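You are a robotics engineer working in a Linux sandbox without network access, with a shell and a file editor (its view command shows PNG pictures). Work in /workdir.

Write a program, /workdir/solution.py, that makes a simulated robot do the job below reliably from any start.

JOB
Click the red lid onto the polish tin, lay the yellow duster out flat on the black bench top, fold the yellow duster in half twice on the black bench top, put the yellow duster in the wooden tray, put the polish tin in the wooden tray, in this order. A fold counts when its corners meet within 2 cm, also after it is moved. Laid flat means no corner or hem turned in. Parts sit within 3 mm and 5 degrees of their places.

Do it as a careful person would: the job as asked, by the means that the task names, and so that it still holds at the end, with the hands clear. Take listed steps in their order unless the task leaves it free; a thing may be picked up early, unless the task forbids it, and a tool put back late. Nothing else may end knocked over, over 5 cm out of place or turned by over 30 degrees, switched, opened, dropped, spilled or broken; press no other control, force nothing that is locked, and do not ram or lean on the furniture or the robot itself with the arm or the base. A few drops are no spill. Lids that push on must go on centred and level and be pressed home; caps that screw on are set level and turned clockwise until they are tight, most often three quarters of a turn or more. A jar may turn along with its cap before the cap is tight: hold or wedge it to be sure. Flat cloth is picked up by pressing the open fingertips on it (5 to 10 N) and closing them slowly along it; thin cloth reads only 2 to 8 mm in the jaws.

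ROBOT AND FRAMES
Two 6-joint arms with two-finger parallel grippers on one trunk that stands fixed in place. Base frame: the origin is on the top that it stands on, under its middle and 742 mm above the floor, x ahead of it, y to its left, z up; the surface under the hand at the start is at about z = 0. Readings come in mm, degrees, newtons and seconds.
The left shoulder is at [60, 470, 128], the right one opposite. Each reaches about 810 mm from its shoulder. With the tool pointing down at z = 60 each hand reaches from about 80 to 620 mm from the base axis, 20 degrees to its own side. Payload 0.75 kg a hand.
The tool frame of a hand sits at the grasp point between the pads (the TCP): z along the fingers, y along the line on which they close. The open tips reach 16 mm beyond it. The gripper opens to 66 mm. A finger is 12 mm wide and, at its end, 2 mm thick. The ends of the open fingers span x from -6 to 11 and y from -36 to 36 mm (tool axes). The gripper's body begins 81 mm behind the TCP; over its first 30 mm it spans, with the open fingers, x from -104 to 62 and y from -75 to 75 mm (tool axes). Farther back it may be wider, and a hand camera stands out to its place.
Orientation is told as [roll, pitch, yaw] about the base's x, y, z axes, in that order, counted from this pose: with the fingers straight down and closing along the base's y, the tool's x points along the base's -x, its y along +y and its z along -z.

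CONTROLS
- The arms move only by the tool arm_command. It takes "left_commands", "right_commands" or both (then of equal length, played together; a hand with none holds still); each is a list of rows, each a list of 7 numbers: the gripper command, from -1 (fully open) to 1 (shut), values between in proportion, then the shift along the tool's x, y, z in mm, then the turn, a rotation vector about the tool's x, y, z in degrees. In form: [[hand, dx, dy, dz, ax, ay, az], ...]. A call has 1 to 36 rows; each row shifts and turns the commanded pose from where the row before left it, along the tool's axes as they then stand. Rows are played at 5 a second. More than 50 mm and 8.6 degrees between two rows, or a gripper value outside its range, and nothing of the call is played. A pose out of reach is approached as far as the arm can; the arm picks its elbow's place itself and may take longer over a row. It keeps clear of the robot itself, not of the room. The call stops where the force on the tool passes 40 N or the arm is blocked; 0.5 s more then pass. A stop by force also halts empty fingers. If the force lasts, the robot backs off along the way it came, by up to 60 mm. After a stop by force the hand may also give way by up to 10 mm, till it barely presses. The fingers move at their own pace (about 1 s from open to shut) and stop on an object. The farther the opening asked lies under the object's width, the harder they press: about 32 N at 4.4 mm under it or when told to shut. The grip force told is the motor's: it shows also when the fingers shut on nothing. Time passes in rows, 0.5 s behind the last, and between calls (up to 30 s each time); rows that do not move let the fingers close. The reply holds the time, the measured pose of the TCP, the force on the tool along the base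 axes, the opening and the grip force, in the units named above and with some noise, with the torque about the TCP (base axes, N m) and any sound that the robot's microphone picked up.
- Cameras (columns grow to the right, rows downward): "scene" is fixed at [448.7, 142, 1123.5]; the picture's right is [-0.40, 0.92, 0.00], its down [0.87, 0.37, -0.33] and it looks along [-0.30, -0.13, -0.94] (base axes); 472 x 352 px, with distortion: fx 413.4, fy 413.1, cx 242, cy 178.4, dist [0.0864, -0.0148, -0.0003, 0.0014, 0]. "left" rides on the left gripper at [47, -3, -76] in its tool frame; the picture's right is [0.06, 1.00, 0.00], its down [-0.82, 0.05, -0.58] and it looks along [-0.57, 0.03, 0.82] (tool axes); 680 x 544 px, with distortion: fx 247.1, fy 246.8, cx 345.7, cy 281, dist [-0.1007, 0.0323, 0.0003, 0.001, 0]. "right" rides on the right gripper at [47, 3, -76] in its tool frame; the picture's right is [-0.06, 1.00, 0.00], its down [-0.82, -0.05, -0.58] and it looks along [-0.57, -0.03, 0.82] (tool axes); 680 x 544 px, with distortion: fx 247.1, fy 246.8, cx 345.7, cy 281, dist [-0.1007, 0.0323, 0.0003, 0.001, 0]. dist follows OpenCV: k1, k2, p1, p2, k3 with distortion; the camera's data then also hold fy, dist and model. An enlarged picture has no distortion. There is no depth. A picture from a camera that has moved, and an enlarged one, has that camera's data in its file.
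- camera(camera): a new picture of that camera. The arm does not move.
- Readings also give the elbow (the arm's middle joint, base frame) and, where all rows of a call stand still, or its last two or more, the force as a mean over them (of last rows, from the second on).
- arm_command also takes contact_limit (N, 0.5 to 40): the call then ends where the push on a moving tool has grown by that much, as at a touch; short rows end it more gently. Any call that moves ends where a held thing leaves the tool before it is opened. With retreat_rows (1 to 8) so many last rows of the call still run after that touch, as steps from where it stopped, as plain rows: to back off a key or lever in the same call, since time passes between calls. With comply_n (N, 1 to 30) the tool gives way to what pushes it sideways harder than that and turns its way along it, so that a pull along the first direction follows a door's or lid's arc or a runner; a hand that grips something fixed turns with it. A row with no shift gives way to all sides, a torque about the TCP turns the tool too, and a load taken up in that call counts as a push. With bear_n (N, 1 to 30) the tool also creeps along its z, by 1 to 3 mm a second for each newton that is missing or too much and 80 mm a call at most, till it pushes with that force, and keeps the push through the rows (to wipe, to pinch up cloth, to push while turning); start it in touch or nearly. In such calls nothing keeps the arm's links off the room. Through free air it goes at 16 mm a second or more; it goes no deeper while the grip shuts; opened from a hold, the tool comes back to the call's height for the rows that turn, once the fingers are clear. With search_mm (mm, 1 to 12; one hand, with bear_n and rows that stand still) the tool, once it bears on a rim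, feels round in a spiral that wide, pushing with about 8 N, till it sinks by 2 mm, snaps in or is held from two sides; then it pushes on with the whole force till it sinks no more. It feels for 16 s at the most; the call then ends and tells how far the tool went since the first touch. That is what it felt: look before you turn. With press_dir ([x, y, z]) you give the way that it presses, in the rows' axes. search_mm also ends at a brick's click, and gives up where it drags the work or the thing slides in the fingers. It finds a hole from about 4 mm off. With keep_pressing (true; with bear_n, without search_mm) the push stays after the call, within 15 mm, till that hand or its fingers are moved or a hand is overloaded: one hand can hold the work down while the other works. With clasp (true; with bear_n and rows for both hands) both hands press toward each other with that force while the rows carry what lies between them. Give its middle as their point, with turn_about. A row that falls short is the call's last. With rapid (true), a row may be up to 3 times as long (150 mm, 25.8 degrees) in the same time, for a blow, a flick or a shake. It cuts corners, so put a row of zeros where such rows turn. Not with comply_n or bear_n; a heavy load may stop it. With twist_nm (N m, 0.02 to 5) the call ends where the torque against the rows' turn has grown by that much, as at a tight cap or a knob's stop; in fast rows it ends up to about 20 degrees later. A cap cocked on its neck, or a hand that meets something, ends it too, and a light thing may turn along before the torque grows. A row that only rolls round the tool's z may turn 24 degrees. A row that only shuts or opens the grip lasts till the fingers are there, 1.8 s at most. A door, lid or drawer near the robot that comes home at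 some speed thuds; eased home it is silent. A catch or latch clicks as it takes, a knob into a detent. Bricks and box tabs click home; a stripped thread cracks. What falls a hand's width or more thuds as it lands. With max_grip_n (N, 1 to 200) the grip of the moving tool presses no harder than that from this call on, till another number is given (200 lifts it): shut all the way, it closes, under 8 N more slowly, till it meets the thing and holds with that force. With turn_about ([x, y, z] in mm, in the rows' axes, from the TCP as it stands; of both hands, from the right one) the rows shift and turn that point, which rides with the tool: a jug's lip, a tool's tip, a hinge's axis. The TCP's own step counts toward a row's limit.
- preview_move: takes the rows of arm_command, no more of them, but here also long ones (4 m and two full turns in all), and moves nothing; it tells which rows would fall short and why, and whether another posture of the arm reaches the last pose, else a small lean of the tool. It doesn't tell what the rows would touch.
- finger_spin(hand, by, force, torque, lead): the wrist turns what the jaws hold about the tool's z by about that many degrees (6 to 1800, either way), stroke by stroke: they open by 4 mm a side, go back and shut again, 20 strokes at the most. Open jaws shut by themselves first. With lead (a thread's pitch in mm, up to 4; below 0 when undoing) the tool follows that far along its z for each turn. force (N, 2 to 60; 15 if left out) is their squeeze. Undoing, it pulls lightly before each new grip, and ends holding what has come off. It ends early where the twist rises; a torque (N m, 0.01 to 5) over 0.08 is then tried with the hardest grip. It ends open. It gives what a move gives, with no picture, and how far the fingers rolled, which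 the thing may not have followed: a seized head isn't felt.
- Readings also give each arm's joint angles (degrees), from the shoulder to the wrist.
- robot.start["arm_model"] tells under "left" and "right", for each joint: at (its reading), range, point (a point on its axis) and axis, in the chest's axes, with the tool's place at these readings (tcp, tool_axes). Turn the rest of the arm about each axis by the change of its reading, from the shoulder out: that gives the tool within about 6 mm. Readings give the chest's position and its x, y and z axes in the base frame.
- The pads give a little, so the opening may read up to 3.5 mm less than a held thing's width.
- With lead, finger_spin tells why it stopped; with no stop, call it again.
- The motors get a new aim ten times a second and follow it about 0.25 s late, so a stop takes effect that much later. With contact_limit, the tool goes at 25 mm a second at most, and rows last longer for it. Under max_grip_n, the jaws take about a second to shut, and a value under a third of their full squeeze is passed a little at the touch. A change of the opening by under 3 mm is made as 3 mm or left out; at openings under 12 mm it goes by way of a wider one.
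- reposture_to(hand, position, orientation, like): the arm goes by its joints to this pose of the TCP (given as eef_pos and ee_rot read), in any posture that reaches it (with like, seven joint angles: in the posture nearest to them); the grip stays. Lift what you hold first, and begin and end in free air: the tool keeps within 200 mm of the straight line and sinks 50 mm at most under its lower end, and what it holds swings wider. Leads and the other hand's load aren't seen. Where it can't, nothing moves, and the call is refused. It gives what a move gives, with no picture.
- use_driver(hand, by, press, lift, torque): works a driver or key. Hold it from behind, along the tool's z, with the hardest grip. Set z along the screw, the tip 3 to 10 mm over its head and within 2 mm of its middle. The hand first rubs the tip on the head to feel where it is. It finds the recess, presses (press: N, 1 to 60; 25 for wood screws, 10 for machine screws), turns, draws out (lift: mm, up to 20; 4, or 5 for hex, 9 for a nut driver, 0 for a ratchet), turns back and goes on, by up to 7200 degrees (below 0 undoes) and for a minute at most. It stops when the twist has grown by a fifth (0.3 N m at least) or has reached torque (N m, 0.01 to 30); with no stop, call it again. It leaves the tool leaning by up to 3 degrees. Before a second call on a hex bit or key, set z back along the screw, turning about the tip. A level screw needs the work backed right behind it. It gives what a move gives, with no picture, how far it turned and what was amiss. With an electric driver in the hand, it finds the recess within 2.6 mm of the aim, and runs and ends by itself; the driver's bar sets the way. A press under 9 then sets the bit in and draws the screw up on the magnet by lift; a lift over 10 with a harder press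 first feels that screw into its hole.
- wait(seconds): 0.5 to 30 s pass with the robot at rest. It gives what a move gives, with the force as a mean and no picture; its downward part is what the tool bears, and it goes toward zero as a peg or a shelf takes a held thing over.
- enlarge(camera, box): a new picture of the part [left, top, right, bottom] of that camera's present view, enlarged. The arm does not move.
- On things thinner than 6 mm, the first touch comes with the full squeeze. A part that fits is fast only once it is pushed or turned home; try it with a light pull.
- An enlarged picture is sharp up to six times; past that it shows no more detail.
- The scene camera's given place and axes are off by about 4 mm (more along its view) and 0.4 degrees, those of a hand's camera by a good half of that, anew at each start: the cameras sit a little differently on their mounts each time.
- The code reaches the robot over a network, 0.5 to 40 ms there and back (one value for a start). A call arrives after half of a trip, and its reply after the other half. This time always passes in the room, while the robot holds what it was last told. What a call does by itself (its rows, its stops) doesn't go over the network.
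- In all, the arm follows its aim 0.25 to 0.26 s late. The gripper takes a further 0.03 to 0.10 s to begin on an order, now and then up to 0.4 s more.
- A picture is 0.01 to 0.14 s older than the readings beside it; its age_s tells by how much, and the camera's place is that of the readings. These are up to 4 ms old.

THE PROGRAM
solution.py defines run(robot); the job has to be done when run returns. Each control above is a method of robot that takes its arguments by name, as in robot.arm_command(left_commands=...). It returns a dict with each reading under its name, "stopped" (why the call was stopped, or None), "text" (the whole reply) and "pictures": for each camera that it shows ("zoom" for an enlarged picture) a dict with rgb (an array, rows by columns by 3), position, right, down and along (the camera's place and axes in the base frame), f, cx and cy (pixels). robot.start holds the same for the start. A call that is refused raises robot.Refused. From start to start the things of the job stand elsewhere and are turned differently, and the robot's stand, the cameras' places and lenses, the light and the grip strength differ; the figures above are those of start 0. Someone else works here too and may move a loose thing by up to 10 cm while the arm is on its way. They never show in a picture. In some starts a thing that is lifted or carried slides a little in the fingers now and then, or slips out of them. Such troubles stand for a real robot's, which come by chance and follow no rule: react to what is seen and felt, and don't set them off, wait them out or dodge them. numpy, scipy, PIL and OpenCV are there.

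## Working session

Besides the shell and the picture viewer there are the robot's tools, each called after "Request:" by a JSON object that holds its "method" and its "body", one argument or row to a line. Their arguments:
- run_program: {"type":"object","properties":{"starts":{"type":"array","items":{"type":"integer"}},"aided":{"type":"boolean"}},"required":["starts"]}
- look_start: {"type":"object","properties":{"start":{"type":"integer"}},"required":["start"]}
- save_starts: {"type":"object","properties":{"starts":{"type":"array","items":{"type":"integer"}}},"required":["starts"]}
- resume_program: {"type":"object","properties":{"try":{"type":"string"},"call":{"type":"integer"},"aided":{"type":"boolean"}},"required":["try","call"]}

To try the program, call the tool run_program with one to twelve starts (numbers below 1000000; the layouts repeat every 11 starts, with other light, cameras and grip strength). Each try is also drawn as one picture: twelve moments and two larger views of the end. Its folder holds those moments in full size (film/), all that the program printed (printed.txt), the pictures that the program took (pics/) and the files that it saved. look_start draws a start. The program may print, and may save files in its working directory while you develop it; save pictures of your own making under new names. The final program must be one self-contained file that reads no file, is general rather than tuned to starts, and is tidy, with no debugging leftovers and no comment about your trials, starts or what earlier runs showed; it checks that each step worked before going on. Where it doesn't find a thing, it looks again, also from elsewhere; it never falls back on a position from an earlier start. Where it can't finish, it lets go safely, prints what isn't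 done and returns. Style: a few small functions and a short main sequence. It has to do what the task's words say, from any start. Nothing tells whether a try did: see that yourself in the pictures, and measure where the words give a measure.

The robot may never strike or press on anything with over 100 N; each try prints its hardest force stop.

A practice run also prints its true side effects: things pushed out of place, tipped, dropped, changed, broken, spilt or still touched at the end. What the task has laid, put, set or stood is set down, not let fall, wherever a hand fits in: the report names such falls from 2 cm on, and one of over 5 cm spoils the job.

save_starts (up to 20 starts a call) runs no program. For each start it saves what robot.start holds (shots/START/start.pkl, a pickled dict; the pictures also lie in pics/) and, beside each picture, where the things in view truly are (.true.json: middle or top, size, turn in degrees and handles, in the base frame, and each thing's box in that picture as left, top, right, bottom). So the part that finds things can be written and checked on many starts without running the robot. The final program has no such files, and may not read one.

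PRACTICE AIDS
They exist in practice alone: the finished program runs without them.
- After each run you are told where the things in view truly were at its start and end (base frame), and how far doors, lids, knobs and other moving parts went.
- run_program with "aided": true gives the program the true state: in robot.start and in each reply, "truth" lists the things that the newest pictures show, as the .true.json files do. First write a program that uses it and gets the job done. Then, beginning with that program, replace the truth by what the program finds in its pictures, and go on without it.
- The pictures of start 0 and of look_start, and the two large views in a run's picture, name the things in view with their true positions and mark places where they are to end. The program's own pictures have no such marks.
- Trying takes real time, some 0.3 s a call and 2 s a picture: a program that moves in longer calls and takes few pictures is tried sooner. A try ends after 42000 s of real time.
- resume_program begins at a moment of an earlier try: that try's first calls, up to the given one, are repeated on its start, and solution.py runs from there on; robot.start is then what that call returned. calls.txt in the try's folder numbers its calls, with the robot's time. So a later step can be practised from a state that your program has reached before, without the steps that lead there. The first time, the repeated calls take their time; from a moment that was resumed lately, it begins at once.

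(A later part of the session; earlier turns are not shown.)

```bash
cd /workdir; cat src/i_flatten.py src/j_fold.py src/k_tray.py src/l_main.py
```

```text
# ---------------------------------------------------------------- laying the duster out

PATIENCE = 1400.0  # after so many seconds the duster is not laid out any more
LEANS = sorted(range(-48, 49, 6), key=abs)
Pull = namedtuple("Pull", "pose way opening")  # shut fingers press in a pose, and open so far while they are drawn along a way


def fetch(rig, points, height):
    """Grab the heap where it is nearest to the free bench and draw it out there. Where the hand has left it."""
    hand, s = rig.near, side(rig.near)
    inner = min(20, 0.2 * np.sqrt(area(points)))
    spots = [spot for spot in Map(points.mean(0), 200, 5).places.reshape(-1, 3) if depth(points, spot) > inner]
    spot = min(spots, key=lambda spot: abs(spot[0] - 230) + 0.3 * abs(spot[1] - 200 * s) + 5 * max(0, 150 - norm(spot + 25 * X)))
    yaw, toward = (0, -140 * s) if spot[0] < 30 else (outward(hand, spot),) * 2
    pose = first(pose for lean in range(24, 60, 4) for pose in [tipped(at(spot, height), aim(yaw, lean, toward))] if reachable(hand, *pose))
    if pose is None:
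        raise Trouble("the duster is out of reach")
    porch = vec(np.clip(spot[0], 80, 400), 230 * s, 220), aim(bearing(-pose[1][:, 0]))
    rig.swing({hand: porch})
    rig.move({hand: [backed(pose, 130)]})
    if undisturbed(rig):
        rig.move({hand: [pose]}, pace=25)
        rig.grip([hand], 0)
    rig.move({hand: [backed(pose, 130), raised(porch, 110)]}, pace=35)
    if rig.opening[hand] == 0 and holds_cloth(rig, hand):
        trail(rig, hand, vec(240, 400 * s, 380), vec(240, 10 * s, 0))
    return vec(240, 10 * s, 0)


def draw_out(rig, points, held, pinch, skip):
    """Hang the duster from a corner, or else from the tip farthest from where it was last held. Where the hand has left it."""
    hand, s = rig.near, side(rig.near)
    found, likeness = kinks(points)
    worth = norm(points[found] - held) * (0.3 + likeness) * (bends(points, 16)[found] > 0)
    poses = (reaching(hand, spot, yaw, (yaw, yaw + 180), range(0, 48, 2))
             for tip in points[found[np.roll(np.argsort(-worth), -skip)]]
             for closing in bearing(points[norm(points - tip) < 45].mean(0) - tip) + vec(0, 45, -45)
             for spot in [pinch_spot(points, tip, closing, pinch.opening, 2)] if spot is not None
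             for yaw in yaws_for(hand, spot, closing)[:1])
    pose = first(poses)
    if pose is None:
        return fetch(rig, points, 6)
    hover(rig, {hand: pose}, pinch.opening)
    if not pinch_up(rig, {hand: pose}, pinch):
        return held
    trail(rig, hand, vec(135, -10 * s, 425), vec(360, 410 * s, 0))
    return vec(360, 410 * s, 0)


def sheet_drape(rig, edge, way, overhang):
    """How the duster is lifted by an edge and laid down along a way.

    Backward its tail is drawn up over the bench's front. Forward the held corners may be let go beyond it, where they hang out.
    """
    outside = unit(np.cross(edge.b - edge.a, Z))
    head, drag = (BACK, 70) if way[0] < 0 else (BACK + SIDE + overhang, 24 + overhang)
    touch = vec(head, (LANE + edge.length / 2) * side(rig.near), 0) - (SIDE + drag) * way
    return Drape((edge.a + edge.b) / 2, outside, wrap(bearing(way) - bearing(outside)), touch, SIDE, drag)


def choices(rig, points, laid, repeats):
    """Each edge with each way of laying it down and their worth, the best first.

    A short edge that was held last is seldom a hem, and a turned-in hem stays in as long as it runs along the way.
    Only a duster that is nearly open keeps enough weight on the bench to hang over its front.
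    """
    found, nearly = [], cover(points) > 0.78
    for edge in flawed_sides(points) if cover(points) > 0.97 else edges(points):
        for way, weight in ((-X, 0.3 if nearly else 1.0), (X, 1.0)):
            drape = sheet_drape(rig, edge, way, OVERHANG * nearly)
            weight *= np.interp(edge.length, (270, 300), (0.35, 0.8)) if drape.facing @ laid > 0.85 else 1
            weight *= 0.75 ** repeats if abs(drape.twist) < 45 else 1
            found += [(edge.worth * weight, edge, drape)] * int(abs(drape.twist) < 125)
    return sorted(found, key=lambda choice: -choice[0])


def awkward(plan):
    """Whether a hand would have to pinch leaning at the back of the bench, where its hold is least sure."""
    point, rot = plan.pinch
    return point[0] < 155 and rot[2, 2] > -0.945


def plan_sheet(rig, points, edge, drape, opening, margin):
    """The plans of both hands, which close along the corners' diagonals where they can; None if that is out of reach."""
    ends = sorted((edge.a, edge.b), key=lambda end: side(rig.near) * (turn(drape.twist * Z) @ end)[1])
    plans = {}
    for hand, end in zip((rig.far, rig.near), ends):
        options = (plan_hand(hand, drape, spot, closing, yaw, opening, 1 + (edge.length - norm(edge.b - edge.a)) / 2)
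                   for slant in (45, 65, 90, -45, 0)
                   for closing in [bearing(drape.facing) + slant * np.sign(np.cross(drape.facing, end - drape.middle)[2])]
                   for spot in [pinch_spot(points, points[norm(points - end).argmin()], closing, opening, margin)] if spot is not None
                   for yaw in yaws_for(hand, spot, closing))
        plan = first(options, awkward)
        if plan is None:
            return None
        plans[hand] = plan._replace(slack=SIDE - 3 - edge.length)
    return plans, drape


def slidable(start, end):
    """Whether a fingertip can be pressed down at one spot and slid to another."""
    return start[0] < FRONT and not any(x < FOOT[0] and abs(y) > FOOT[1] for x, y, _ in np.linspace(start, end, 20))


def first_pull(hand, poses, way, opening, fence):
    return first(Pull((point, rot), way, opening) for point, rot in poses
                 if all(has_room(p, rot, fence) and reachable(hand, p, rot) for p in (point, point + way, point - 60 * rot[:, 2])))


def pull(hand, points, tip, way, fence):
    """The pull in which the shut fingers draw a tip of the outline along a way; None if they cannot."""
    spot = tip + 10 * unit(points[norm(points - tip) < 16].mean(0) - tip)
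    poses = (touching(spot, aim(yaw, lean)) for lean in LEANS for yaw in outward(hand, spot + way) + vec(0, 45, -45, 90, -90))
    return first_pull(hand, poses, way, 0.0, fence) if slidable(spot, spot + way) else None


def stroke(hand, corner, fence):
    """The pull in which one fingertip holds the cloth down while the other, a little raised, sweeps a curled corner outward."""
    spot, roll = corner.place - (WIDEST + 2) * corner.out, turn(ROCK * np.cross(corner.out, Z))
    poses = (touching(spot, roll @ aim(yaw, lean)) for lean in LEANS for yaw in yaws_for(hand, spot, bearing(corner.out)))
    return first_pull(hand, poses, WIDEST / 2 * corner.out, WIDEST, fence) if slidable(spot, corner.place) else None


def corner_pulls(points, done):
    """For each hand, a pull or stroke for its corner that lies farthest short of its place; none if much is turned in."""
    square, found = whole_square(points), {}
    middle = np.mean([corner.place for corner in square], 0)
    if all(norm(corner.place - corner.tip) < (55 if corner.sharp else 33) for corner in square):
        for corner in sorted((corner for corner in square if flaw(corner) > (10 if corner.sharp and done < 2 else 15)), key=flaw):
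            hand = "left" if corner.out[1] > 0 else "right"
            fence, way = (middle, side(hand) * Y), corner.place - corner.tip + 8 * corner.out
            option = pull(hand, points, corner.tip, way, fence) if corner.sharp and done != 2 else stroke(hand, corner, fence)
            found.update({hand: option} if option else {})
    return found


def tail_pulls(rig, points):
    """The pulls on the rear corners that bring the duster back from over the bench's front, and square to it."""
    tips = {hand: points[(points @ (side(hand) * Y - X)).argmax()] for hand in HANDS}
    span, middle, s = tips["left"] - tips["right"], sum(tips.values()) / 2, side(rig.near)
    spread = 3 + (norm(span) - span[1]) / 2
    inward = -s * max(0, s * tips[rig.near][1] + spread + 8 - FOOT[1])
    found = {hand: pull(hand, points, tip, vec(BACK - 10 - tip[0], inward + spread * side(hand), 0), (middle, side(hand) * Y)) for hand, tip in tips.items()}
    if span[1] < 170 or abs(span[0]) > 0.45 * span[1] or not all(found.values()):
        tips = {rig.near: points[points[:, 0].argmin()]}
        found = {hand: pull(hand, points, tip, vec(max(BACK - 10 - tip[0], -110), 0, 0), None) for hand, tip in tips.items()}
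    return found if all(found.values()) and max(tip[0] for tip in tips.values()) > BACK + 6 else {}


def tug(rig, pulls):
    """Press the shut fingers on the duster and draw them along the bench."""
    hover(rig, {hand: pose for hand, (pose, *_) in pulls.items()}, 0.0, 1.5)
    if undisturbed(rig):
        rig.move({hand: [raised(pose, 2)] for hand, (pose, *_) in pulls.items()}, pace=8)
        shares = np.r_[0, 0, 0, np.linspace(0, 1, 4 + int(max(norm(way) for _, way, _ in pulls.values()) / 12)), 1]
        rig.nudge({hand: [(point + share * way, rot, before * opening) for share, before in zip(shares, np.r_[0, shares])]
                   for hand, ((point, rot), way, opening) in pulls.items()}, **pressing(rig, pulls, 4))
    rig.lift(pulls, 60)


def bring_over(rig, points):
    """Pinch the duster where it lies on the tray's side, and draw it out on the free bench."""
    hand, s = rig.far, side(rig.near)
    spots = Map(points.mean(0), 80, 8).places.reshape(-1, 3)
    spot = max(spots, key=lambda spot: depth(points, spot))
    pose = reaching(hand, at(spot, FLOOR), outward(hand, spot))
    if pose is None:
        raise Trouble("the duster is out of reach")
    hover(rig, {hand: raised(pose, 30)}, 56, 6)
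    if undisturbed(rig) and pinch_up(rig, {hand: pose}, Pinch(56, 12)):
        trail(rig, hand, vec(260, -30 * s, 340), vec(260, 170 * s, 0))


def slides(rig, points, done):
    """The pulls along the bench that the duster needs before it is judged, given how many it has had since it was lifted."""
    pulls = tail_pulls(rig, points) if done < 1 + (cover(points) > 0.7) and points[:, 0].max() > FRONT + 7 else {}
    return pulls or (corner_pulls(points, done) if done < 4 and cover(points) > 0.9 else {})


def lay_out(rig, lifts):
    """Hang the duster, which has had so many lifts, from ever better tips and edges till it lies flat. Its outline."""
    held, laid, drawn, misses, repeats, slid = np.zeros(3), np.zeros(3), False, 0, 0, 0
    for number in count(lifts):
        points = survey(rig)
        pulls = slides(rig, points, slid) if number else {}
        slid = (slid + 1) * bool(pulls)
        if pulls:
            tug(rig, pulls)
            continue
        if number and is_flat(points):
            return points
        if rig.reading["time_s"] > PATIENCE:
            raise Trouble("the time for laying the duster out is up")
        if points[:, 1].mean() * side(rig.far) > 60:
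            bring_over(rig, points)
            continue
        if not 60 < points[:, 0].mean() < 400:
            held, laid, drawn = fetch(rig, survey(rig, 20), 15 - 4 * (number % 3)), np.zeros(3), False
            continue
        pinch = Pinch(48 + 3 * (misses % 4), 11 + 2 * (misses % 3), thinnest=EMPTY if misses else 1.65)
        least = 0.03 if drawn or cover(points) > 0.6 else 0.3 if cover(points) > 0.33 else np.inf
        plans = (plan_sheet(rig, points, edge, drape, pinch.opening, 5 + 2 * (misses % 4))
                 for worth, edge, drape in choices(rig, points, laid, repeats)[misses // 3:][:8] if worth > least)
        found = first(plans, lambda option: misses and any(map(awkward, option[0].values())))
        if found is None:
            before, held = held, draw_out(rig, points, held, pinch, misses // 2)
            laid, drawn, misses, repeats = np.zeros(3), held is not before, (misses + 1) * (held is before), 0
        elif lift_and_lay(rig, found[0], pinch):
            laid = turn(found[1].twist * Z) @ found[1].facing
            held, drawn, misses, repeats = found[1].touch + SIDE * laid, False, 0, (repeats + 1) * (abs(found[1].twist) < 45)
        else:
            misses += 1


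# ---------------------------------------------------------------- folding the duster

def fold(rig, ends, insets, way, crease, drag, pinch, lean=0, stretch=0, tilt=0):
    """Pinch the cloth's middle line near both ends (far hand first), lift it so that the halves hang together, and lay them along a way.

    The crease comes to lie at the given place, once the loose ends have been drawn straight over a length `drag`.
    """
    line = unit(ends[1] - ends[0])
    ahead = np.cross(line, Z) * np.sign(np.cross(line, Z) @ (way + 0.5 * X))
    drape = Drape(sum(ends) / 2, ahead, wrap(bearing(way) - bearing(ahead)), crease - (SIDE / 2 + drag) * way, SIDE / 2, drag)
    spots = {rig.far: ends[0] + insets[0] * line, rig.near: ends[1] - insets[1] * line}
    plans = {hand: first(plan_hand(hand, drape._replace(tilt=share * tilt), spot, bearing(ahead), yaw, pinch.opening, stretch, lean=lean)
                         for share in (1, 0.5, 0) for yaw in yaws_for(hand, spot, bearing(ahead))) for hand, spot in spots.items()}
    return all(plans.values()) and lift_and_lay(rig, plans, pinch)


def crossings(points, spot, line):
    """Where a line through a spot inside the outline enters and leaves it."""
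    ahead, close = (points - spot) @ line, np.abs((points - spot) @ np.cross(line, Z)) < 25
    return [spot + np.median(ahead[close & (ahead * sign > 0)]) * line for sign in (-1, 1)]


def fold_once(rig, points, wider):
    """Fold the flat duster into a strip whose crease faces the tray."""
    s, pairs = side(rig.near), by_hand(rig, squared(points))
    middle, line = sum(pairs.values()).mean(0) / 2, unit(pairs[rig.near].mean(0) - pairs[rig.far].mean(0))
    return fold(rig, crossings(points, middle, line), (9, 9), -s * Y, vec(BACK + SIDE / 2, 13 * s, 0), 50, Pinch(47 + wider, 10), tilt=28)


def fold_again(rig, points, wider):
    """Fold the strip into a square whose new crease faces the robot. The middle line stands square on the strip's open edge."""
    s, (a, b) = side(rig.near), by_hand(rig, corners(points))[rig.near]
    line = unit(np.cross(a - b, Z)) * np.sign(np.cross(a - b, Z)[1] * s)
    ends = crossings(points, (a + b) / 2 - SIDE / 4 * line, line)
    return fold(rig, ends, (10, 14), -X, vec(170, 68 * s, 0), 165, Pinch(46 + wider, 21, 28, layers=(FOUR_LAYERS[0], np.inf)), lean=30, stretch=-4, tilt=12)


def is_strip(points, slack=0):
    return is_folded(points, SIDE, SIDE / 2, slack)


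def is_packet(points, slack=0):
    return is_folded(points, SIDE / 2, SIDE / 2, slack)


def fold_twice(rig, points):
    """Make both folds, trying again where a pinch has left the duster as it was. Its outline, or None if a fold went wrong."""
    for step, before, after in ((fold_once, is_flat, is_strip), (fold_again, is_strip, is_packet)):
        for wider in (0, 4, 8, 2):
            step(rig, points, wider)
            points = survey(rig, 6)
            if not before(points, 12):
                break
        if not after(points):
            return None
    return points


def unfold(rig):
    """Undo the folds, the last one first, by lifting the top layer by its hem. How often the duster was lifted."""
    lifts = 0
    for wider in (0, 3, 6):
        points = survey(rig, 6)
        points += FLOOR * Z * (points[:, 1].mean() * side(rig.far) > 60)
        hem, pinch = X if cover(points) < 0.31 else side(rig.near) * Y, Pinch(48 + wider, 10)
        found = cover(points) < 0.8 and first(plan_sheet(rig, points, edge, drape, pinch.opening, 12)
                                              for _, edge, drape in choices(rig, points, np.zeros(3), 0)[:12] if drape.facing @ hem > 0.8)
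        if not found:
            break
        lifts += lift_and_lay(rig, found[0], pinch)
    return lifts


# ---------------------------------------------------------------- the tray

FLOOR, INNER = 6.0, vec(153, 113)  # the height of the tray's floor, and half its inner length and width
Tray = namedtuple("Tray", "middle length across")  # `length` points ahead, `across` away from where the duster is folded
Berth = namedtuple("Berth", "middle way run_up")  # where the duster is laid, along which way, and how much earlier it touches down
SCOOP, BITE = Pinch(52, 9, 14, layers=FOUR_LAYERS, gap=20), 36.0  # the folded duster is held so far from its last crease
# The way of the fingertips that hold it, on the bench and then in the tray: how far ahead, how high, the hands' tilt, the share of the run-up.
ASCENT = (SCOOP.opening / 2, 7, 6, 0), (0, 45, 6, 0), (-14, 110, 6, 0), (-20, 170, 10, 0)
DESCENT = (-169, 166, 20, 1), (-169, 142, 20, 1), (-139, 118, 20, 1), (-109, 103, 20, 1), (-73, 76, 16, 0.5), (-36, 41, 10, 0), (-12, 18, 6, 0), (0, 12, 3, 0)
RELEASE = (12, 12, 0, 0), (25, 12, 0, 0), (28, 30, 0, 0), (28, 90, 0, 0)


def locate_tray(rig):
    park(rig)
    middle, angle = search(rig, find_tray, "tray")
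    length = heading(angle) * np.sign(heading(angle)[0])
    return Tray(middle, length, np.cross(length, Z) * side(rig.near))


def room_in(tray, points):
    """How far the outermost of the points lies inside the tray's walls."""
    return (INNER - np.abs((points - tray.middle) @ np.column_stack([tray.length, tray.across]))).min()


def side_toward(points, way):
    """The way in which that side of a square outline faces which is turned most nearly to a given way."""
    box = frame(points)
    return max(unit(box - np.roll(box, 1, 0)), key=lambda normal: normal @ way)


def slide(rig, hand, start, goal):
    """Press the open fingers on the folded duster and slide it to a goal. True if it was still there."""
    rot, steps = aim(outward(hand, goal)), int(norm(goal - start) / 12) + 2
    path = [tipped(start + share * (goal - start) + 4 * Z, rot) for share in np.r_[0, 0, 0, 0, np.linspace(0, 1, steps), 1, 1]]
    if not (reachable(hand, *path[0]) and reachable(hand, *path[-1])):
        raise Trouble("the folded duster is out of reach")
    hover(rig, {hand: raised(path[0], 8)}, WIDEST, 6)
    there = undisturbed(rig)
    if there:
        rig.move({hand: [path[0]]}, pace=8)
        rig.nudge({hand: path}, bear_n=5)
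    rig.lift([hand], 60)
    return there


def plan_carrier(hand, hold, middle, crease, berth, lean):
    """The poses in which a hand gathers up its end of the crease, rises, lays the duster in a berth and leaves; None if it cannot."""
    end = berth.middle + turn(wrap(bearing(berth.way) - bearing(crease)) * Z) @ (hold - middle)
    poses = [reaching(hand, place + (ahead - share * berth.run_up) * way + z * Z, yaw, (yaw,), (lean,), None, tilt * np.cross(Z, way))
             for place, way, course in ((hold, crease, ASCENT), (end, berth.way, DESCENT + RELEASE))
             for yaw in [bearing(way) + 90 * side(hand)] for ahead, z, tilt, share in course]
    if not all(poses) or min(norm((backed(pose, TOOL)[0] - SHOULDER[hand])[:2]) for pose in poses) < 105:
        return None
    return Plan(poses[0], poses[1:len(ASCENT) + 1], poses[len(ASCENT) + 1:-4], [(*pose, width) for pose, width in zip(poses[-4:], (30, 56, 56, 56))])


def plan_carry(rig, points, crease, berths, deeper):
    """The poses in which both hands take the folded duster by its last crease to one of the berths, leaning as evenly as they can."""
    holds, middle = {}, frame(points).mean(0)
    for hand, inset in ((rig.far, 16 + deeper / 4), (rig.near, 23 + deeper / 2)):
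        out = np.cross(crease, Z) * side(hand)
        edge = crossings(points, crossings(points, middle, crease)[1] - 32 * crease, out)[1]
        holds[hand] = crossings(points, edge - 35 * out, crease)[1] + (35 - inset) * out - (BITE + deeper) * crease
    plans = ({hand: plan_carrier(hand, holds[hand], middle, crease, berth, lean if hand == rig.near else 62 + deeper / 2 - lean) for hand in HANDS}
             for lean in range(32, 52, 3) for berth in berths)
    return first(plan for plan in plans if all(plan.values()))


def berths_in(rig, tray):
    """Berths that leave one end of the tray free. Where the tray stands far back, the loose ends are drawn in over its front rim."""
    places = ((50, 36), (60, 30)) if tray.middle[0] < 110 else ((20, 0), (-20, 0))
    return [Berth(at(tray.middle + along * tray.length - aside * tray.across, FLOOR), turn(angle * side(rig.near) * Z) @ -tray.length, run_up)
            for along, run_up in places for aside, angle in ((0, 0), (10, 0), (5, 6), (20, 0), (13, 6), (0, -6), (6, 12))]


def put_in_tray(rig, points):
    """Lay the folded duster into the tray with both hands. True if it lies there, still folded."""
    crease = -X
    for attempt in range(7):
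        tray, middle, crease = locate_tray(rig), frame(points).mean(0), side_toward(points, crease)
        if room_in(tray, points) > -3:
            return True
        if room_in(tray, middle) > 30:
            slide(rig, rig.far, at(middle, FLOOR), at(tray.middle + 35 * tray.length, FLOOR))
        elif plans := plan_carry(rig, points, crease, berths_in(rig, tray), 4 * (attempt % 3)):
            lift_and_lay(rig, plans, SCOOP, middle)
        else:
            slide(rig, rig.near, middle, vec(250, 70 * side(rig.near), 0))
        points = survey(rig, 10)
        if not is_packet(points, 3):
            break
    return False


def pack_tin(rig):
    """Stand the tin in the free end of the tray; the near hand first passes it to where the far one can reach it."""
    for _ in range(8):
        tray, tin, points = locate_tray(rig), find_tin(rig), survey(rig, 10)
        if room_in(tray, tin) > 22:
            return
        if norm((tin - SHOULDER[rig.far])[:2]) < 565:
            places = [tray.middle + along * tray.length + across * tray.across for along in (-108, 108) for across in (-45, 0, 45)]
            move_tin(rig, rig.far, tin, at(min(places, key=lambda place: depth(points, place)), FLOOR), 44)
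        else:
            move_tin(rig, rig.near, tin, vec(260, 25 * side(rig.near), 0), 12)
    raise Trouble("the tin is not in the tray")


# ---------------------------------------------------------------- the job

def pack_duster(rig):
    """Lay the duster out, fold it twice and put it in the tray, beginning anew wherever the folds are spoilt."""
    clear_bench(rig)
    lifts = 0
    while True:
        packet = fold_twice(rig, lay_out(rig, lifts))
        if packet is not None and put_in_tray(rig, packet):
            return
        lifts = unfold(rig)


def give_up(rig):
    """Bring whatever is held down to the bench, and let go of it."""
    for hand in HANDS:
        point, rot = rig.pose(hand)
        if rig.opening[hand] == 0 and holds_cloth(rig, hand):
            rig.move({hand: [(at(point, TIP + 3), rot)]}, pace=8, contact_limit=8)
            rig.grip([hand], WIDEST)


STEPS = (("the lid is not on the tin", close_tin),
         ("the duster is not folded and in the tray", pack_duster),
         ("the tin is not in the tray", pack_tin))


def run(robot):
    rig, left = Rig(robot), list(STEPS)
    try:
        get_ready(rig)
        while left:
            left[0][1](rig)
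            left.pop(0)
    except (Trouble, robot.Refused) as trouble:
        print(f"Stopped, as {trouble}:", "; ".join(name for name, _ in left))
        give_up(rig)
    park(rig)
```

```bash
cd /workdir; ls old runs; ls runs/$(ls runs | tail -1) | head -30; for f in dev/e1[89].py dev/e2*.py dev/e3*.py; do echo "== $f: $(head -3 $f | tr '\n' ' ' | cut -c1-220)"; done; ls old/* | head -150
```

```text
old:
dev_033
dev_e
k_tray_crease.py
k_tray_open.py
src_033
src_035
src_038
src_041
src_043
src_044
src_048
src_049
src_052
src_053
src_054

runs:
003_start0
004_start0
005_start0
006_start0
006_start3
006_start7
007_start1
007_start10
007_start12
007_start16
007_start31
007_start5
008_start1
008_start10
008_start12
008_start16
008_start31
008_start5
009_start1
009_start10
009_start12
009_start16
009_start31
009_start5
010_start1
010_start10
010_start16
011_start0
011_start1
011_start10
011_start12
011_start2
011_start3
011_start4
011_start5
011_start6
011_start7
011_start8
011_start9
012_start6
013_start12
014_start6
015_start6
016_start6
017_start6
018_start6
019_start6
020_start6
021_start6
022_start6
023_start6
024_start6
025_start6
026_start6
027_start6
028_start6
029_start6
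030_start6
031_start6
032_start6
033_start6
034_start6
035_start0
035_start1
035_start10
035_start16
035_start2
035_start3
035_start4
035_start5
035_start6
035_start7
035_start8
035_start9
036_start6
037_start6
038_start0
038_start1
038_start10
038_start16
038_start2
038_start3
038_start4
038_start5
038_start6
038_start7
038_start8
038_start9
039_start6
040_start6
041_start6
042_start6
043_start100
043_start101
043_start102
043_start103
043_start104
043_start105
043_start106
043_start107
043_start108
043_start109
043_start110
043_start117
044_start100
044_start101
044_start102
044_start103
044_start104
044_start105
044_start106
044_start107
044_start108
044_start109
044_start110
044_start117
045_start100
046_start100
047_start100
048_start100
049_start200
049_start201
049_start202
049_start203
049_start204
049_start205
049_start206
049_start207
049_start208
049_start209
049_start210
049_start212
050_start100
051_start100
052_start100
053_start100
053_start103
053_start105
053_start107
053_start108
053_start110
053_start117
053_start200
053_start203
053_start208
053_start210
053_start212
054_start100
054_start103
054_start105
054_start107
054_start108
054_start110
054_start117
054_start200
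054_start203
054_start208
054_start210
054_start212
calls.txt
film
film.png
k_01lie.pkl
k_01lie.png
k_02lie.pkl
k_02lie.png
k_03lie.pkl
k_03lie.png
k_04hang.pkl
k_04hang.png
k_04lie.pkl
k_04lie.png
k_05lie.pkl
k_05lie.png
k_06hang.pkl
k_06hang.png
k_06lie.pkl
k_06lie.png
k_07lie.pkl
k_07lie.png
k_08hang.pkl
k_08hang.png
k_08hangfar.pkl
k_08hangfar.png
k_08lie.pkl
k_08lie.png
k_08lifted_left.pkl
k_08lifted_left.png
k_08lifted_right.pkl
== dev/e18.py: def tow(rig, hand, spot, closing, pinch, shift, height):     pose = first(reaching(hand, spot, yaw, (yaw, yaw + 180), range(0, 48, 2)) for yaw in yaws_for(hand, spot, closing))     hover(rig, {hand: pose}, pinch.opening,
== dev/e19.py: @hooked('follow') def _(old, rig, paths, pace, rest=0):     old(rig, paths, pace, rest); keep(f'{N[0]:02d}hang{rest}', rig.look(rig.near)); dust(rig, f'hang w={[rig.width(h) for h in HANDS]}'); show(rig, 'f') 
== dev/e20.py: @hooked('rock') def _(old, rig, angles, press):     out = old(rig, angles, press) 
== dev/e21.py: @hooked('follow') def _(old, rig, paths, pace, rest=0):     old(rig, paths, pace, rest) 
== dev/e22.py: @hooked('move', Rig) def _(old, rig, paths, pace=45.0, **k):     out = old(rig, paths, pace, **k) 
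== dev/e23.py: def straddle(rig, points, out, tray, slot, bite):     hand, reach = rig.far, points @ out     ideal = max(squared(points), key=lambda c: c @ out) 
== dev/e24.py: def is_packet(points): return is_folded(points, SIDE / 2 + 7, SIDE / 2 + 2) or is_folded(points, SIDE / 2 + 4, SIDE / 2 - 4) or is_folded(points, SIDE / 2, SIDE / 2) def pack_duster(rig):     clear_bench(rig) 
== dev/e25.py: L = SIDE / 2 DOWN = [None] @hooked('stations') 
== dev/e26.py: CAP = 1e9 def is_packet(points): return is_folded(points, SIDE / 2 + 25, SIDE / 2 + 20) or is_folded(points, SIDE / 2 + 7, SIDE / 2 + 2) or is_folded(points, SIDE / 2, SIDE / 2) @hooked('move', Rig) 
== dev/e27.py: CAP = 1e9 def carry(rig, hand, points, out, end, way, bite, bow, drag=15):     pinch, length = Pinch(bite + 16, 9), SIDE / 2 - bite 
== dev/e28.py: PATIENCE = 800.0 def leniency(rig): return 12 @hooked('put_in_tray') 
== dev/e29.py: CAP = 1e9 @hooked('lay_down') def _(old, rig, plan): 
== dev/e30.py: CAP = 440 LAX = [0] @hooked('shut_higher') 
== dev/e31.py: CAP = 1040 S = dict(t0=0, t=0, cycle=0, scoops=0, tag=None) SCOOPS = [(16, 9), (26, 9), (20, 16)] 
old/k_tray_crease.py
old/k_tray_open.py

old/dev_033:
ba.py
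caltest.py
camerr.py
devlib.py
e1.py
e10.py
e11.py
e12.py
e13.py
e14.py
e15.py
e16.py
e17.py
e2.py
e3.py
e4.py
e5.py
e6.py
e7.py
e8.py
e9.py
fake.py
fit.py
fr.py
lab.py
lab2.py
lab3.py
lib0.py
mont.py
o1.py
o2.py
o3.py
o4.py
o5.py
o6.py
o7.py
seq.py
t1.py

old/dev_e:
e1.py
e10.py
e11.py
e12.py
e13.py
e14.py
e15.py
e16.py
e17.py
e2.py
e3.py
e4.py
e5.py
e6.py
e7.py
e8.py
e9.py
lab.py
lab2.py
lab3.py

old/src_033:
a_geometry.py
b_calib.py
c_rig.py
d_setup.py
e_find.py
f_tin.py
g_cloth.py

old/src_035:
a_geometry.py
b_calib.py
c_rig.py
d_setup.py
e_find.py
f_tin.py
g_shape.py
h_handle.py
i_flatten.py
j_fold.py
k_tray.py
l_main.py

old/src_038:
a_geometry.py
b_calib.py
c_rig.py
d_setup.py
e_find.py
f_tin.py
g_shape.py
h_handle.py
i_flatten.py
j_fold.py
k_tray.py
l_main.py

old/src_041:
a_geometry.py
b_calib.py
c_rig.py
d_setup.py
e_find.py
f_tin.py
g_shape.py
h_handle.py
i_flatten.py
j_fold.py
k_tray.py
l_main.py

old/src_043:
a_geometry.py
b_calib.py
c_rig.py
d_setup.py
e_find.py
f_tin.py
g_shape.py
h_handle.py
i_flatten.py
j_fold.py
k_tray.py
l_main.py

old/src_044:
a_geometry.py
b_calib.py
c_rig.py
d_setup.py
e_find.py
f_tin.py
g_shape.py
h_handle.py
i_flatten.py
j_fold.py
k_tray.py
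l_main.py

old/src_048:
a_geometry.py
b_calib.py
c_rig.py
d_setup.py
e_find.py
```

```bash
cd /workdir; cat dev/e31.py; cat dev/devlib.py; cat dev/full.py; cat dev/o41.py
```

```text
CAP = 1040
S = dict(t0=0, t=0, cycle=0, scoops=0, tag=None)
SCOOPS = [(16, 9), (26, 9), (20, 16)]
def snap(rig, tag, cameras=()):
    for c in cameras: keep(f'{N[0]:02d}{tag}_{c}', rig.look(c))
    if cameras: keep(f'{N[0]:02d}{tag}_zoom', rig.look_at(vec(235, 90 * side(rig.near), 0), 200))
    rig.look('scene'); dust(rig, f"{S['tag']} {tag} {now(rig)} tips {[np.round(fingertips(rig.pose(h)), 1).tolist() for h in HANDS]} w={[rig.width(h) for h in HANDS]}")
@hooked('slide_fingers')
def _(old, rig, draws, before, after, press):
    if S['tag'] and before: snap(rig, 'rocked')
    old(rig, draws, before, after, press)
    if S['tag']: snap(rig, 'slid' if before else 'putback')
@hooked('shut_higher')
def _(old, rig, hands, gap):
    old(rig, hands, gap); snap(rig, 'higher')
@hooked('pinch_up')
def _(old, rig, *a):
    out = old(rig, *a)
    if S['tag'] and out: snap(rig, 'lifted', HANDS)
    return out
def tagged(name):
    @hooked(name)
    def _(old, rig, *a):
        S['tag'] = name; out = old(rig, *a); S['tag'] = None; return out
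tagged('fold_once'); tagged('fold_again')
@hooked('follow')
def _(old, rig, paths, pace, rest=0):
    old(rig, paths, pace, rest)
    if S['tag'] and rest: keep(f'{N[0]:02d}hangfar', rig.look(rig.far))
    if S['tag'] and not rest: snap(rig, 'down')
@hooked('tauten')
def _(old, rig, hand, plan):
    if len(glob.glob('/workdir/runs/%03d_start*/lost*' % run_no())) >= 5 or start_no() in (203, 108): return plan
    out = old(rig, hand, plan)
    if not all(holds_cloth(rig, h) for h in HANDS): open(f'lost{N[0]}', 'w').close()
    return out
@hooked('stroke')
def _(old, *a):
    global ROCK
    ROCK = 3.0 if (N[0] + start_no()) % 3 else 0.5; out = old(*a); log('   roll', ROCK, out is not None); ROCK = 3.0
    return out
@hooked('survey')
def _(old, rig, *a):
    S['t'] = rig.reading['time_s']; return old(rig, *a)
@hooked('is_flat')
def _(old, points, slack=0):
    strict = old(points, slack)
    if cover(points) > 0.95: log('   flat?', strict)
    return strict or old(points, 12 * (S['t'] - S['t0'] > (230 if S['cycle'] else 380)))
def fold_twice(rig, points):
    for step, before, after in ((fold_once, is_flat, is_strip), (fold_again, is_strip, is_packet)):
        for wider in (0, 4, 8, 2):
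            step(rig, points, wider)
            points = survey(rig, 6)
            if not before(points, 12):
                break
        log('   accepted', after(points))
        if not after(points, 12): return None
    return points
def put_in_tray(rig, points):
    for attempt in range(3):
        tray, middle, crease = locate_tray(rig), frame(points).mean(0), side_toward(points, -X)
        if room_in(tray, middle) > 0 or not is_packet(points, 25): break
        if plans := plan_carry(rig, points, crease, berths_in(rig, tray), 4 * (attempt % 3)):
            gap, force = SCOOPS[(S['scoops'] + start_no()) % 3]; S['scoops'] += 1; S['tag'] = 'scoop'; log('> scoop', now(rig), gap, force)
            lift_and_lay(rig, plans, SCOOP._replace(gap=gap, force=force), middle); S['tag'] = None
        else:
            slide(rig, rig.near, middle, vec(250, 70 * side(rig.near), 0))
        points = survey(rig, 10); log('   packet?', is_packet(points, 3), 'room', round(room_in(tray, points)))
    return False
@hooked('unfold')
def _(old, rig):
    S['t0'] = rig.reading['time_s']; S['cycle'] += 1; return old(rig)


import pickle, time, os, json, glob
np.set_printoptions(precision=1, suppress=True, linewidth=200)
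T0 = time.time(); N = [0]
def log(*a):
    with open('log.txt', 'a') as f: print(*a, file=f)
def start_no(): return int(os.getcwd().split('start')[-1].split('_')[0])
def run_no(): return int(os.getcwd().split('/')[-1][:3]) if 'runs' in os.getcwd() else 0
def now(rig): return f"t={rig.reading['time_s']:.0f}"
def truth(rig, name):
    return ([x for x in rig.reading.get('truth', []) if x['name'] == name and ('centre' in x or 'bench' in name)] + [None])[0]
def true_corners(rig):
    d = truth(rig, 'yellow duster'); return None if d is None else np.array(d['own_corners'])
def dust(rig, tag=''):
    d = truth(rig, 'yellow duster')
    if d is None: return log('   duster', tag)
    C = np.array(d['own_corners']); D = norm(C[:, None] - C); pairs = min(max(D[0, 1], D[2, 3]), max(D[0, 3], D[1, 2]))
    log('   duster', tag, np.int32(C).tolist(), 'open', d['lies_open'], 'top', d['top_z'], f'pairs {pairs:.0f} all {D.max():.0f} xy {norm(C[:, None, :2] - C[:, :2]).max():.0f}')
def show(rig, tag, hands=HANDS):
    for h in hands:
        p, R = rig.pose(h)
        log(f"   {tag} {now(rig)} {h} tip={fingertips((p, R))} z={np.round(R[:,2],2).tolist()} F={rig.reading[h+'_ft_force']} w={rig.width(h)} q={rig.joints(h)} {rig.reading['stopped'] or ''}")
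def keep(name, pic):
    pickle.dump(pic, open(f'k_{name}.pkl', 'wb')); cv2.imwrite(f'k_{name}.png', pic['rgb'][..., ::-1]); return pic
def hooked(name, owner=None):
    def wrapper(f):
        if owner: old = getattr(owner, name); setattr(owner, name, lambda *a, **k: f(old, *a, **k))
        else: old = globals()[name]; globals()[name] = lambda *a, **k: f(old, *a, **k)
    return wrapper
def told(name):
    @hooked(name)
    def _(old, rig, *a, **k):
        log(f'> {name} {now(rig)}', *[x if not isinstance(x, np.ndarray) or x.size < 4 else '.' for x in a if not isinstance(x, (dict, list, Tray))]); out = old(rig, *a, **k)
        if isinstance(out, (bool, np.bool_)): log(f'< {name} {out}')
        return out
@hooked('look_at', Rig)
def _(old, rig, *a): rig.last = old(rig, *a); return rig.last
@hooked('send', Rig)
def _(old, rig, rows, **k):
    ok = old(rig, rows, **k)
    if not ok: log('   STOP', now(rig), rig.reading['stopped'], {h: (fingertips(rig.pose(h)), rig.reading[h + '_ft_force']) for h in rows})
    return ok
@hooked('survey')
def _(old, rig, *a):
    points = old(rig, *a); N[0] += 1; keep(f'{N[0]:02d}lie', rig.last); q = corners(points)
    if 'truth' in rig.reading: rig.look('scene')
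    dust(rig, f"LIE {N[0]} {now(rig)} cover={cover(points):.3f} sides={sides(q)} frame={sides(frame(points))[:2]}")
    pickle.dump((points, truth(rig, 'yellow duster'), rig.calibration.values), open(f't_{N[0]:02d}lie.pkl', 'wb')); return points
@hooked('pinch_up')
def _(old, rig, poses, pinch, *a):
    out = old(rig, poses, pinch, *a)
    log(f'   pinch {now(rig)} {tuple(pinch)} {out}', *[f"{h} at {fingertips(p)[:2]} closing {bearing(p[1][:, 1]):.0f} lean {np.degrees(np.arccos(-p[1][2, 2])):.0f} w={rig.width(h)}" for h, p in poses.items()]); return out
@hooked('calibrate')
def _(old, rig):
    old(rig); pickle.dump((None, rig.calibration.values), open('cal.pkl', 'wb'))
def begin(robot):
    rig = Rig(robot); rig.near, rig.far = HANDS if start_no() % 11 == 7 else HANDS[::-1]; calibrate(rig); return rig
CAP = 1e9
for name in 'put_lid_on press_lid move_tin fetch draw_out fold_once fold_again slide put_in_tray bring_over unfold lay_out'.split(): told(name)
@hooked('survey')
def _(old, rig, *a):
    if not a and rig.reading['time_s'] > CAP: raise Trouble('time is up')
    return old(rig, *a)
@hooked('plan_sheet')
def _(old, rig, points, edge, drape, *a):
    out = old(rig, points, edge, drape, *a)
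    if out: log(f"> sheet {'-x' if drape.drag == 70 else '+x' if drape.drag < 50 else '*x'} twist {drape.twist:.0f} length {edge.length:.0f} worth {edge.worth:.2f}")
    return out
@hooked('undisturbed')
def _(old, rig):
    out = old(rig)
    if not out: log('   DISTURBED', now(rig))
    return out
@hooked('locate_tray')
def _(old, rig):
    t = old(rig); log('   tray', t.middle, round(bearing(t.length)), (truth(rig, 'wooden tray') or {}).get('centre')); return t
@hooked('find_tin')
def _(old, rig):
    t = old(rig); log('   tin', now(rig), t, (truth(rig, 'polish tin lid') or {}).get('centre')); return t
@hooked('follow')
def _(old, rig, paths, pace, rest=0):
    old(rig, paths, pace, rest)
    if rest and norm(np.subtract(*[p[-1][0] for p in paths.values()])) < 400: keep(f'{N[0]:02d}hang', rig.look(rig.near)); dust(rig, f'hang w={[rig.width(h) for h in HANDS]}')
@hooked('press_and_shut')
def _(old, rig, draws, pinch):
    old(rig, draws, pinch)
    if pinch.layers[0]: log('   shut', now(rig), pinch.opening, {h: rig.width(h) for h in draws})
@hooked('nudge', Rig)
def _(old, rig, paths, **k):
    old(rig, paths, **k)
    if k == {'bear_n': 5}: log('   slid, off by', *[rig.pose(h)[0] - p[-1][0] for h, p in paths.items()])
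@hooked('tug')
def _(old, rig, pulls):
    log(f'> tug {now(rig)}', *[f"{h} {'stroke' if o else 'pull'} at {fingertips(p)[:2]} way {w[:2]} lean {np.degrees(np.arccos(-p[1][2, 2])):.0f};" for h, (p, w, o) in pulls.items()]); old(rig, pulls)
@hooked('survey')
def _(old, rig, *a):
    points = old(rig, *a)
    if cover(points) > 0.88: log('   flaws', [(int(c.place[0]), int(c.place[1]), round(c.short), bool(c.sharp)) for c in whole_square(points)])
    return points
@hooked('tauten')
def _(old, rig, hand, plan):
    a = {h: fingertips(rig.pose(h)) for h in HANDS}; w = [rig.width(h) for h in HANDS]; F = [rig.reading[h + '_ft_force'] for h in HANDS]; t = rig.reading['time_s']
    out = old(rig, hand, plan)
    log(f"   tauten {now(rig)} took {rig.reading['time_s'] - t:.1f} slack {plan.slack:.0f} apart {norm(a['left'] - a['right']):.0f} moved", *[fingertips(rig.pose(h)) - a[h] for h in (rig.near, rig.far)],
        'w', w, [rig.width(h) for h in HANDS], 'F', F, [rig.reading[h + '_ft_force'] for h in HANDS], 'replanned', out is not plan)
    if 'truth' in rig.reading: keep(f'{N[0]:02d}taut', rig.look(rig.far)); dust(rig, 'taut')
    return out
"""corner offsets stage by stage through a tagged op"""
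import sys,glob,re,numpy as np,json
tag=sys.argv[1]; np.set_printoptions(precision=0,suppress=True,linewidth=200)
for d in sorted(x for r in sys.argv[2:] for x in glob.glob(f'/workdir/runs/{r}*')):
    s=1 if int(d.split('start')[1])%11==7 else -1; prev=None; on=False; rows=[]
    for l in open(d+'/log.txt'):
        m=re.search(r'duster (.*?) (\[\[-?\d+, -?\d+, -?\d+\], \[.*?\]\]) open',l.split('w=')[-1] if False else l)
        if l.startswith('> '+tag): on=True; rows=[('before',prev)]; head=l.strip()
        if not m: continue
        C=np.array(json.loads(re.findall(r'\[\[-?\d+, -?\d+, -?\d+\], \[.*?\]\]',l)[-1]),float); C[:,1]*=-s; t=m[1].split()
        if 'LIE' in l:
            prev=C
            if on:
                rows.append(('after',C)); on=False; order=np.argsort(rows[0][1][:,2]); print(d[-3:],head)
                for n,c in rows:
                    c=c[order]; D=np.linalg.norm(c[:,None]-c,axis=-1).max()
                    print(f'   {n:8s} D={D:3.0f} mean',c.mean(0),'x',c[:,0]-c[:,0].mean(),'y',c[:,1]-c[:,1].mean(),'z',c[:,2]-c[:,2].mean()*(n=='hang'), ws.get(n,''))
        elif on:
            n=t[1] if t[0]==tag else t[0]
            if n in ('rocked','slid') and any(r[0]==n for r in rows): n+='2'
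            rows.append((n,C))
            ws[n]=(re.search(r'w=\[[^\]]*\]',l) or [''])[0]
        if not on: ws={}
```

```bash
cd /workdir; for f in old/dev_033/e[0-9].py old/dev_033/e1[0-7].py; do echo "== $f ($(wc -l < $f)): $(grep -h '^def \|^#' $f | tr '\n' ' ' | cut -c1-300)"; done; echo; grep -n 'def ' old/k_tray_crease.py old/k_tray_open.py old/src_033/g_cloth.py old/src_035/j_fold.py old/src_035/k_tray.py
```

```text
== old/dev_033/e1.py (26): def run(robot): 
== old/dev_033/e2.py (21): def dust(b): def run(robot): 
== old/dev_033/e3.py (15): def run(robot): 
== old/dev_033/e4.py (41): def pinch(rig, hand, point, rot, opening, mode): def run(robot): 
== old/dev_033/e5.py (45): def pinch(rig, hand, point, rot, opening, mode): def run(robot): 
== old/dev_033/e6.py (30): def tell(rig, tag): def fine(rig, hand, goal): def run(robot): 
== old/dev_033/e7.py (16): def run(robot): 
== old/dev_033/e8.py (43): def look(rig, z=3.0): def kite(rig, near, points, far_from): def run(robot): 
== old/dev_033/e9.py (15): def run(robot): 
== old/dev_033/e10.py (17): def nip2(rig, hand, pose, opening, force, step): def run(robot): 
== old/dev_033/e11.py (10): def run(robot): 
== old/dev_033/e12.py (22): def run(robot): 
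== old/dev_033/e13.py (26): def nip3(rig, hand, pose, opening, force, step): def run(robot): 
== old/dev_033/e14.py (75): def tipped(tip, rot): return tip - TIP * rot[:, 2], rot def tip_of(rig, hand): p, R = rig.pose(hand); return p + TIP * R[:, 2] def yielding(hand, pose, force): def nip(rig, poses, opening, force, ff=1.0): def fold2(rig, near, points, insets, opening, force, lean, tilt, end, shift, slack): def steer(
== old/dev_033/e15.py (6): def run(robot): 
== old/dev_033/e16.py (16): def heights(rig, hand, opening): def vcurve(rig, hand, pose, opening, force, rolls): def run(robot): 
== old/dev_033/e17.py (24): def lower_tip(spot, inward, yaw, lean, opening): def scoop(rig, hand, edge, inward, yaw, lean, opening, force, way): def run(robot): 

old/k_tray_crease.py:11:def locate_tray(rig):
old/k_tray_crease.py:18:def room_in(tray, points):
old/k_tray_crease.py:23:def side_toward(points, way):
old/k_tray_crease.py:29:def steer(rig, hand, start, goal, twist):
old/k_tray_crease.py:44:def tow(rig, points, out, slot, bite):
old/k_tray_crease.py:64:def slide_into_tray(rig, points):
old/k_tray_crease.py:88:def pack_tin(rig):
old/k_tray_open.py:11:def locate_tray(rig):
old/k_tray_open.py:18:def room_in(tray, points):
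old/k_tray_open.py:23:def corner_toward(points, way):
old/k_tray_open.py:29:def slanted(tray, angle):
old/k_tray_open.py:34:def steer(rig, hand, start, goal, twist):
old/k_tray_open.py:49:def tow(rig, points, out, tray, slot):
old/k_tray_open.py:65:def slide_into_tray(rig, points):
old/k_tray_open.py:89:def pack_tin(rig):
old/src_033/g_cloth.py:10:def survey(rig, z=3.0):
old/src_033/g_cloth.py:20:def pinch_poses(hand, spot, closing):
old/src_033/g_cloth.py:31:def still_there(picture, points, spot):
old/src_033/g_cloth.py:41:def backed(pose, way):
old/src_033/g_cloth.py:45:def holds_cloth(rig, hands):
old/src_033/g_cloth.py:49:def pinch(rig, poses, points, opening=PINCH):
old/src_033/g_cloth.py:64:def let_go(rig, hands):
old/src_033/g_cloth.py:69:def route(hand, tips, yaws):
old/src_033/g_cloth.py:75:def trail(rig, hand, start, end, height):
old/src_033/g_cloth.py:90:def fetch(rig, hand, points):
old/src_033/g_cloth.py:109:def sheet_paths(near, spots, span, drop):
old/src_033/g_cloth.py:119:    def add(middle, line, turned):
old/src_033/g_cloth.py:136:def plan_sheet(near, points, ends, span=None, high=None):
old/src_033/g_cloth.py:158:def lay_sheet(rig, plan, points):
old/src_033/g_cloth.py:175:def straight_edges(points, least=150):
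old/src_035/j_fold.py:5:def fold(rig, ends, insets, way, crease, pinch, lean=0, stretch=0, tilt=0):
old/src_035/j_fold.py:27:def by_hand(rig, quad):
old/src_035/j_fold.py:32:def crossing(points, spot, line):
old/src_035/j_fold.py:38:def fold_once(rig, points):
old/src_035/j_fold.py:46:def fold_again(rig, points):
old/src_035/j_fold.py:55:def is_strip(points):
old/src_035/j_fold.py:59:def is_packet(points):
old/src_035/j_fold.py:63:def fold_twice(rig, points):
old/src_035/k_tray.py:10:def locate_tray(rig):
old/src_035/k_tray.py:17:def room_in(tray, points):
old/src_035/k_tray.py:22:def side_facing(points, way):
old/src_035/k_tray.py:28:def steer(rig, start, goal, yaw, twist):
old/src_035/k_tray.py:40:def tow(rig, points, tray, slot, pinch):
old/src_035/k_tray.py:62:def slide_into_tray(rig, points):
old/src_035/k_tray.py:83:def pack_tin(rig):
```

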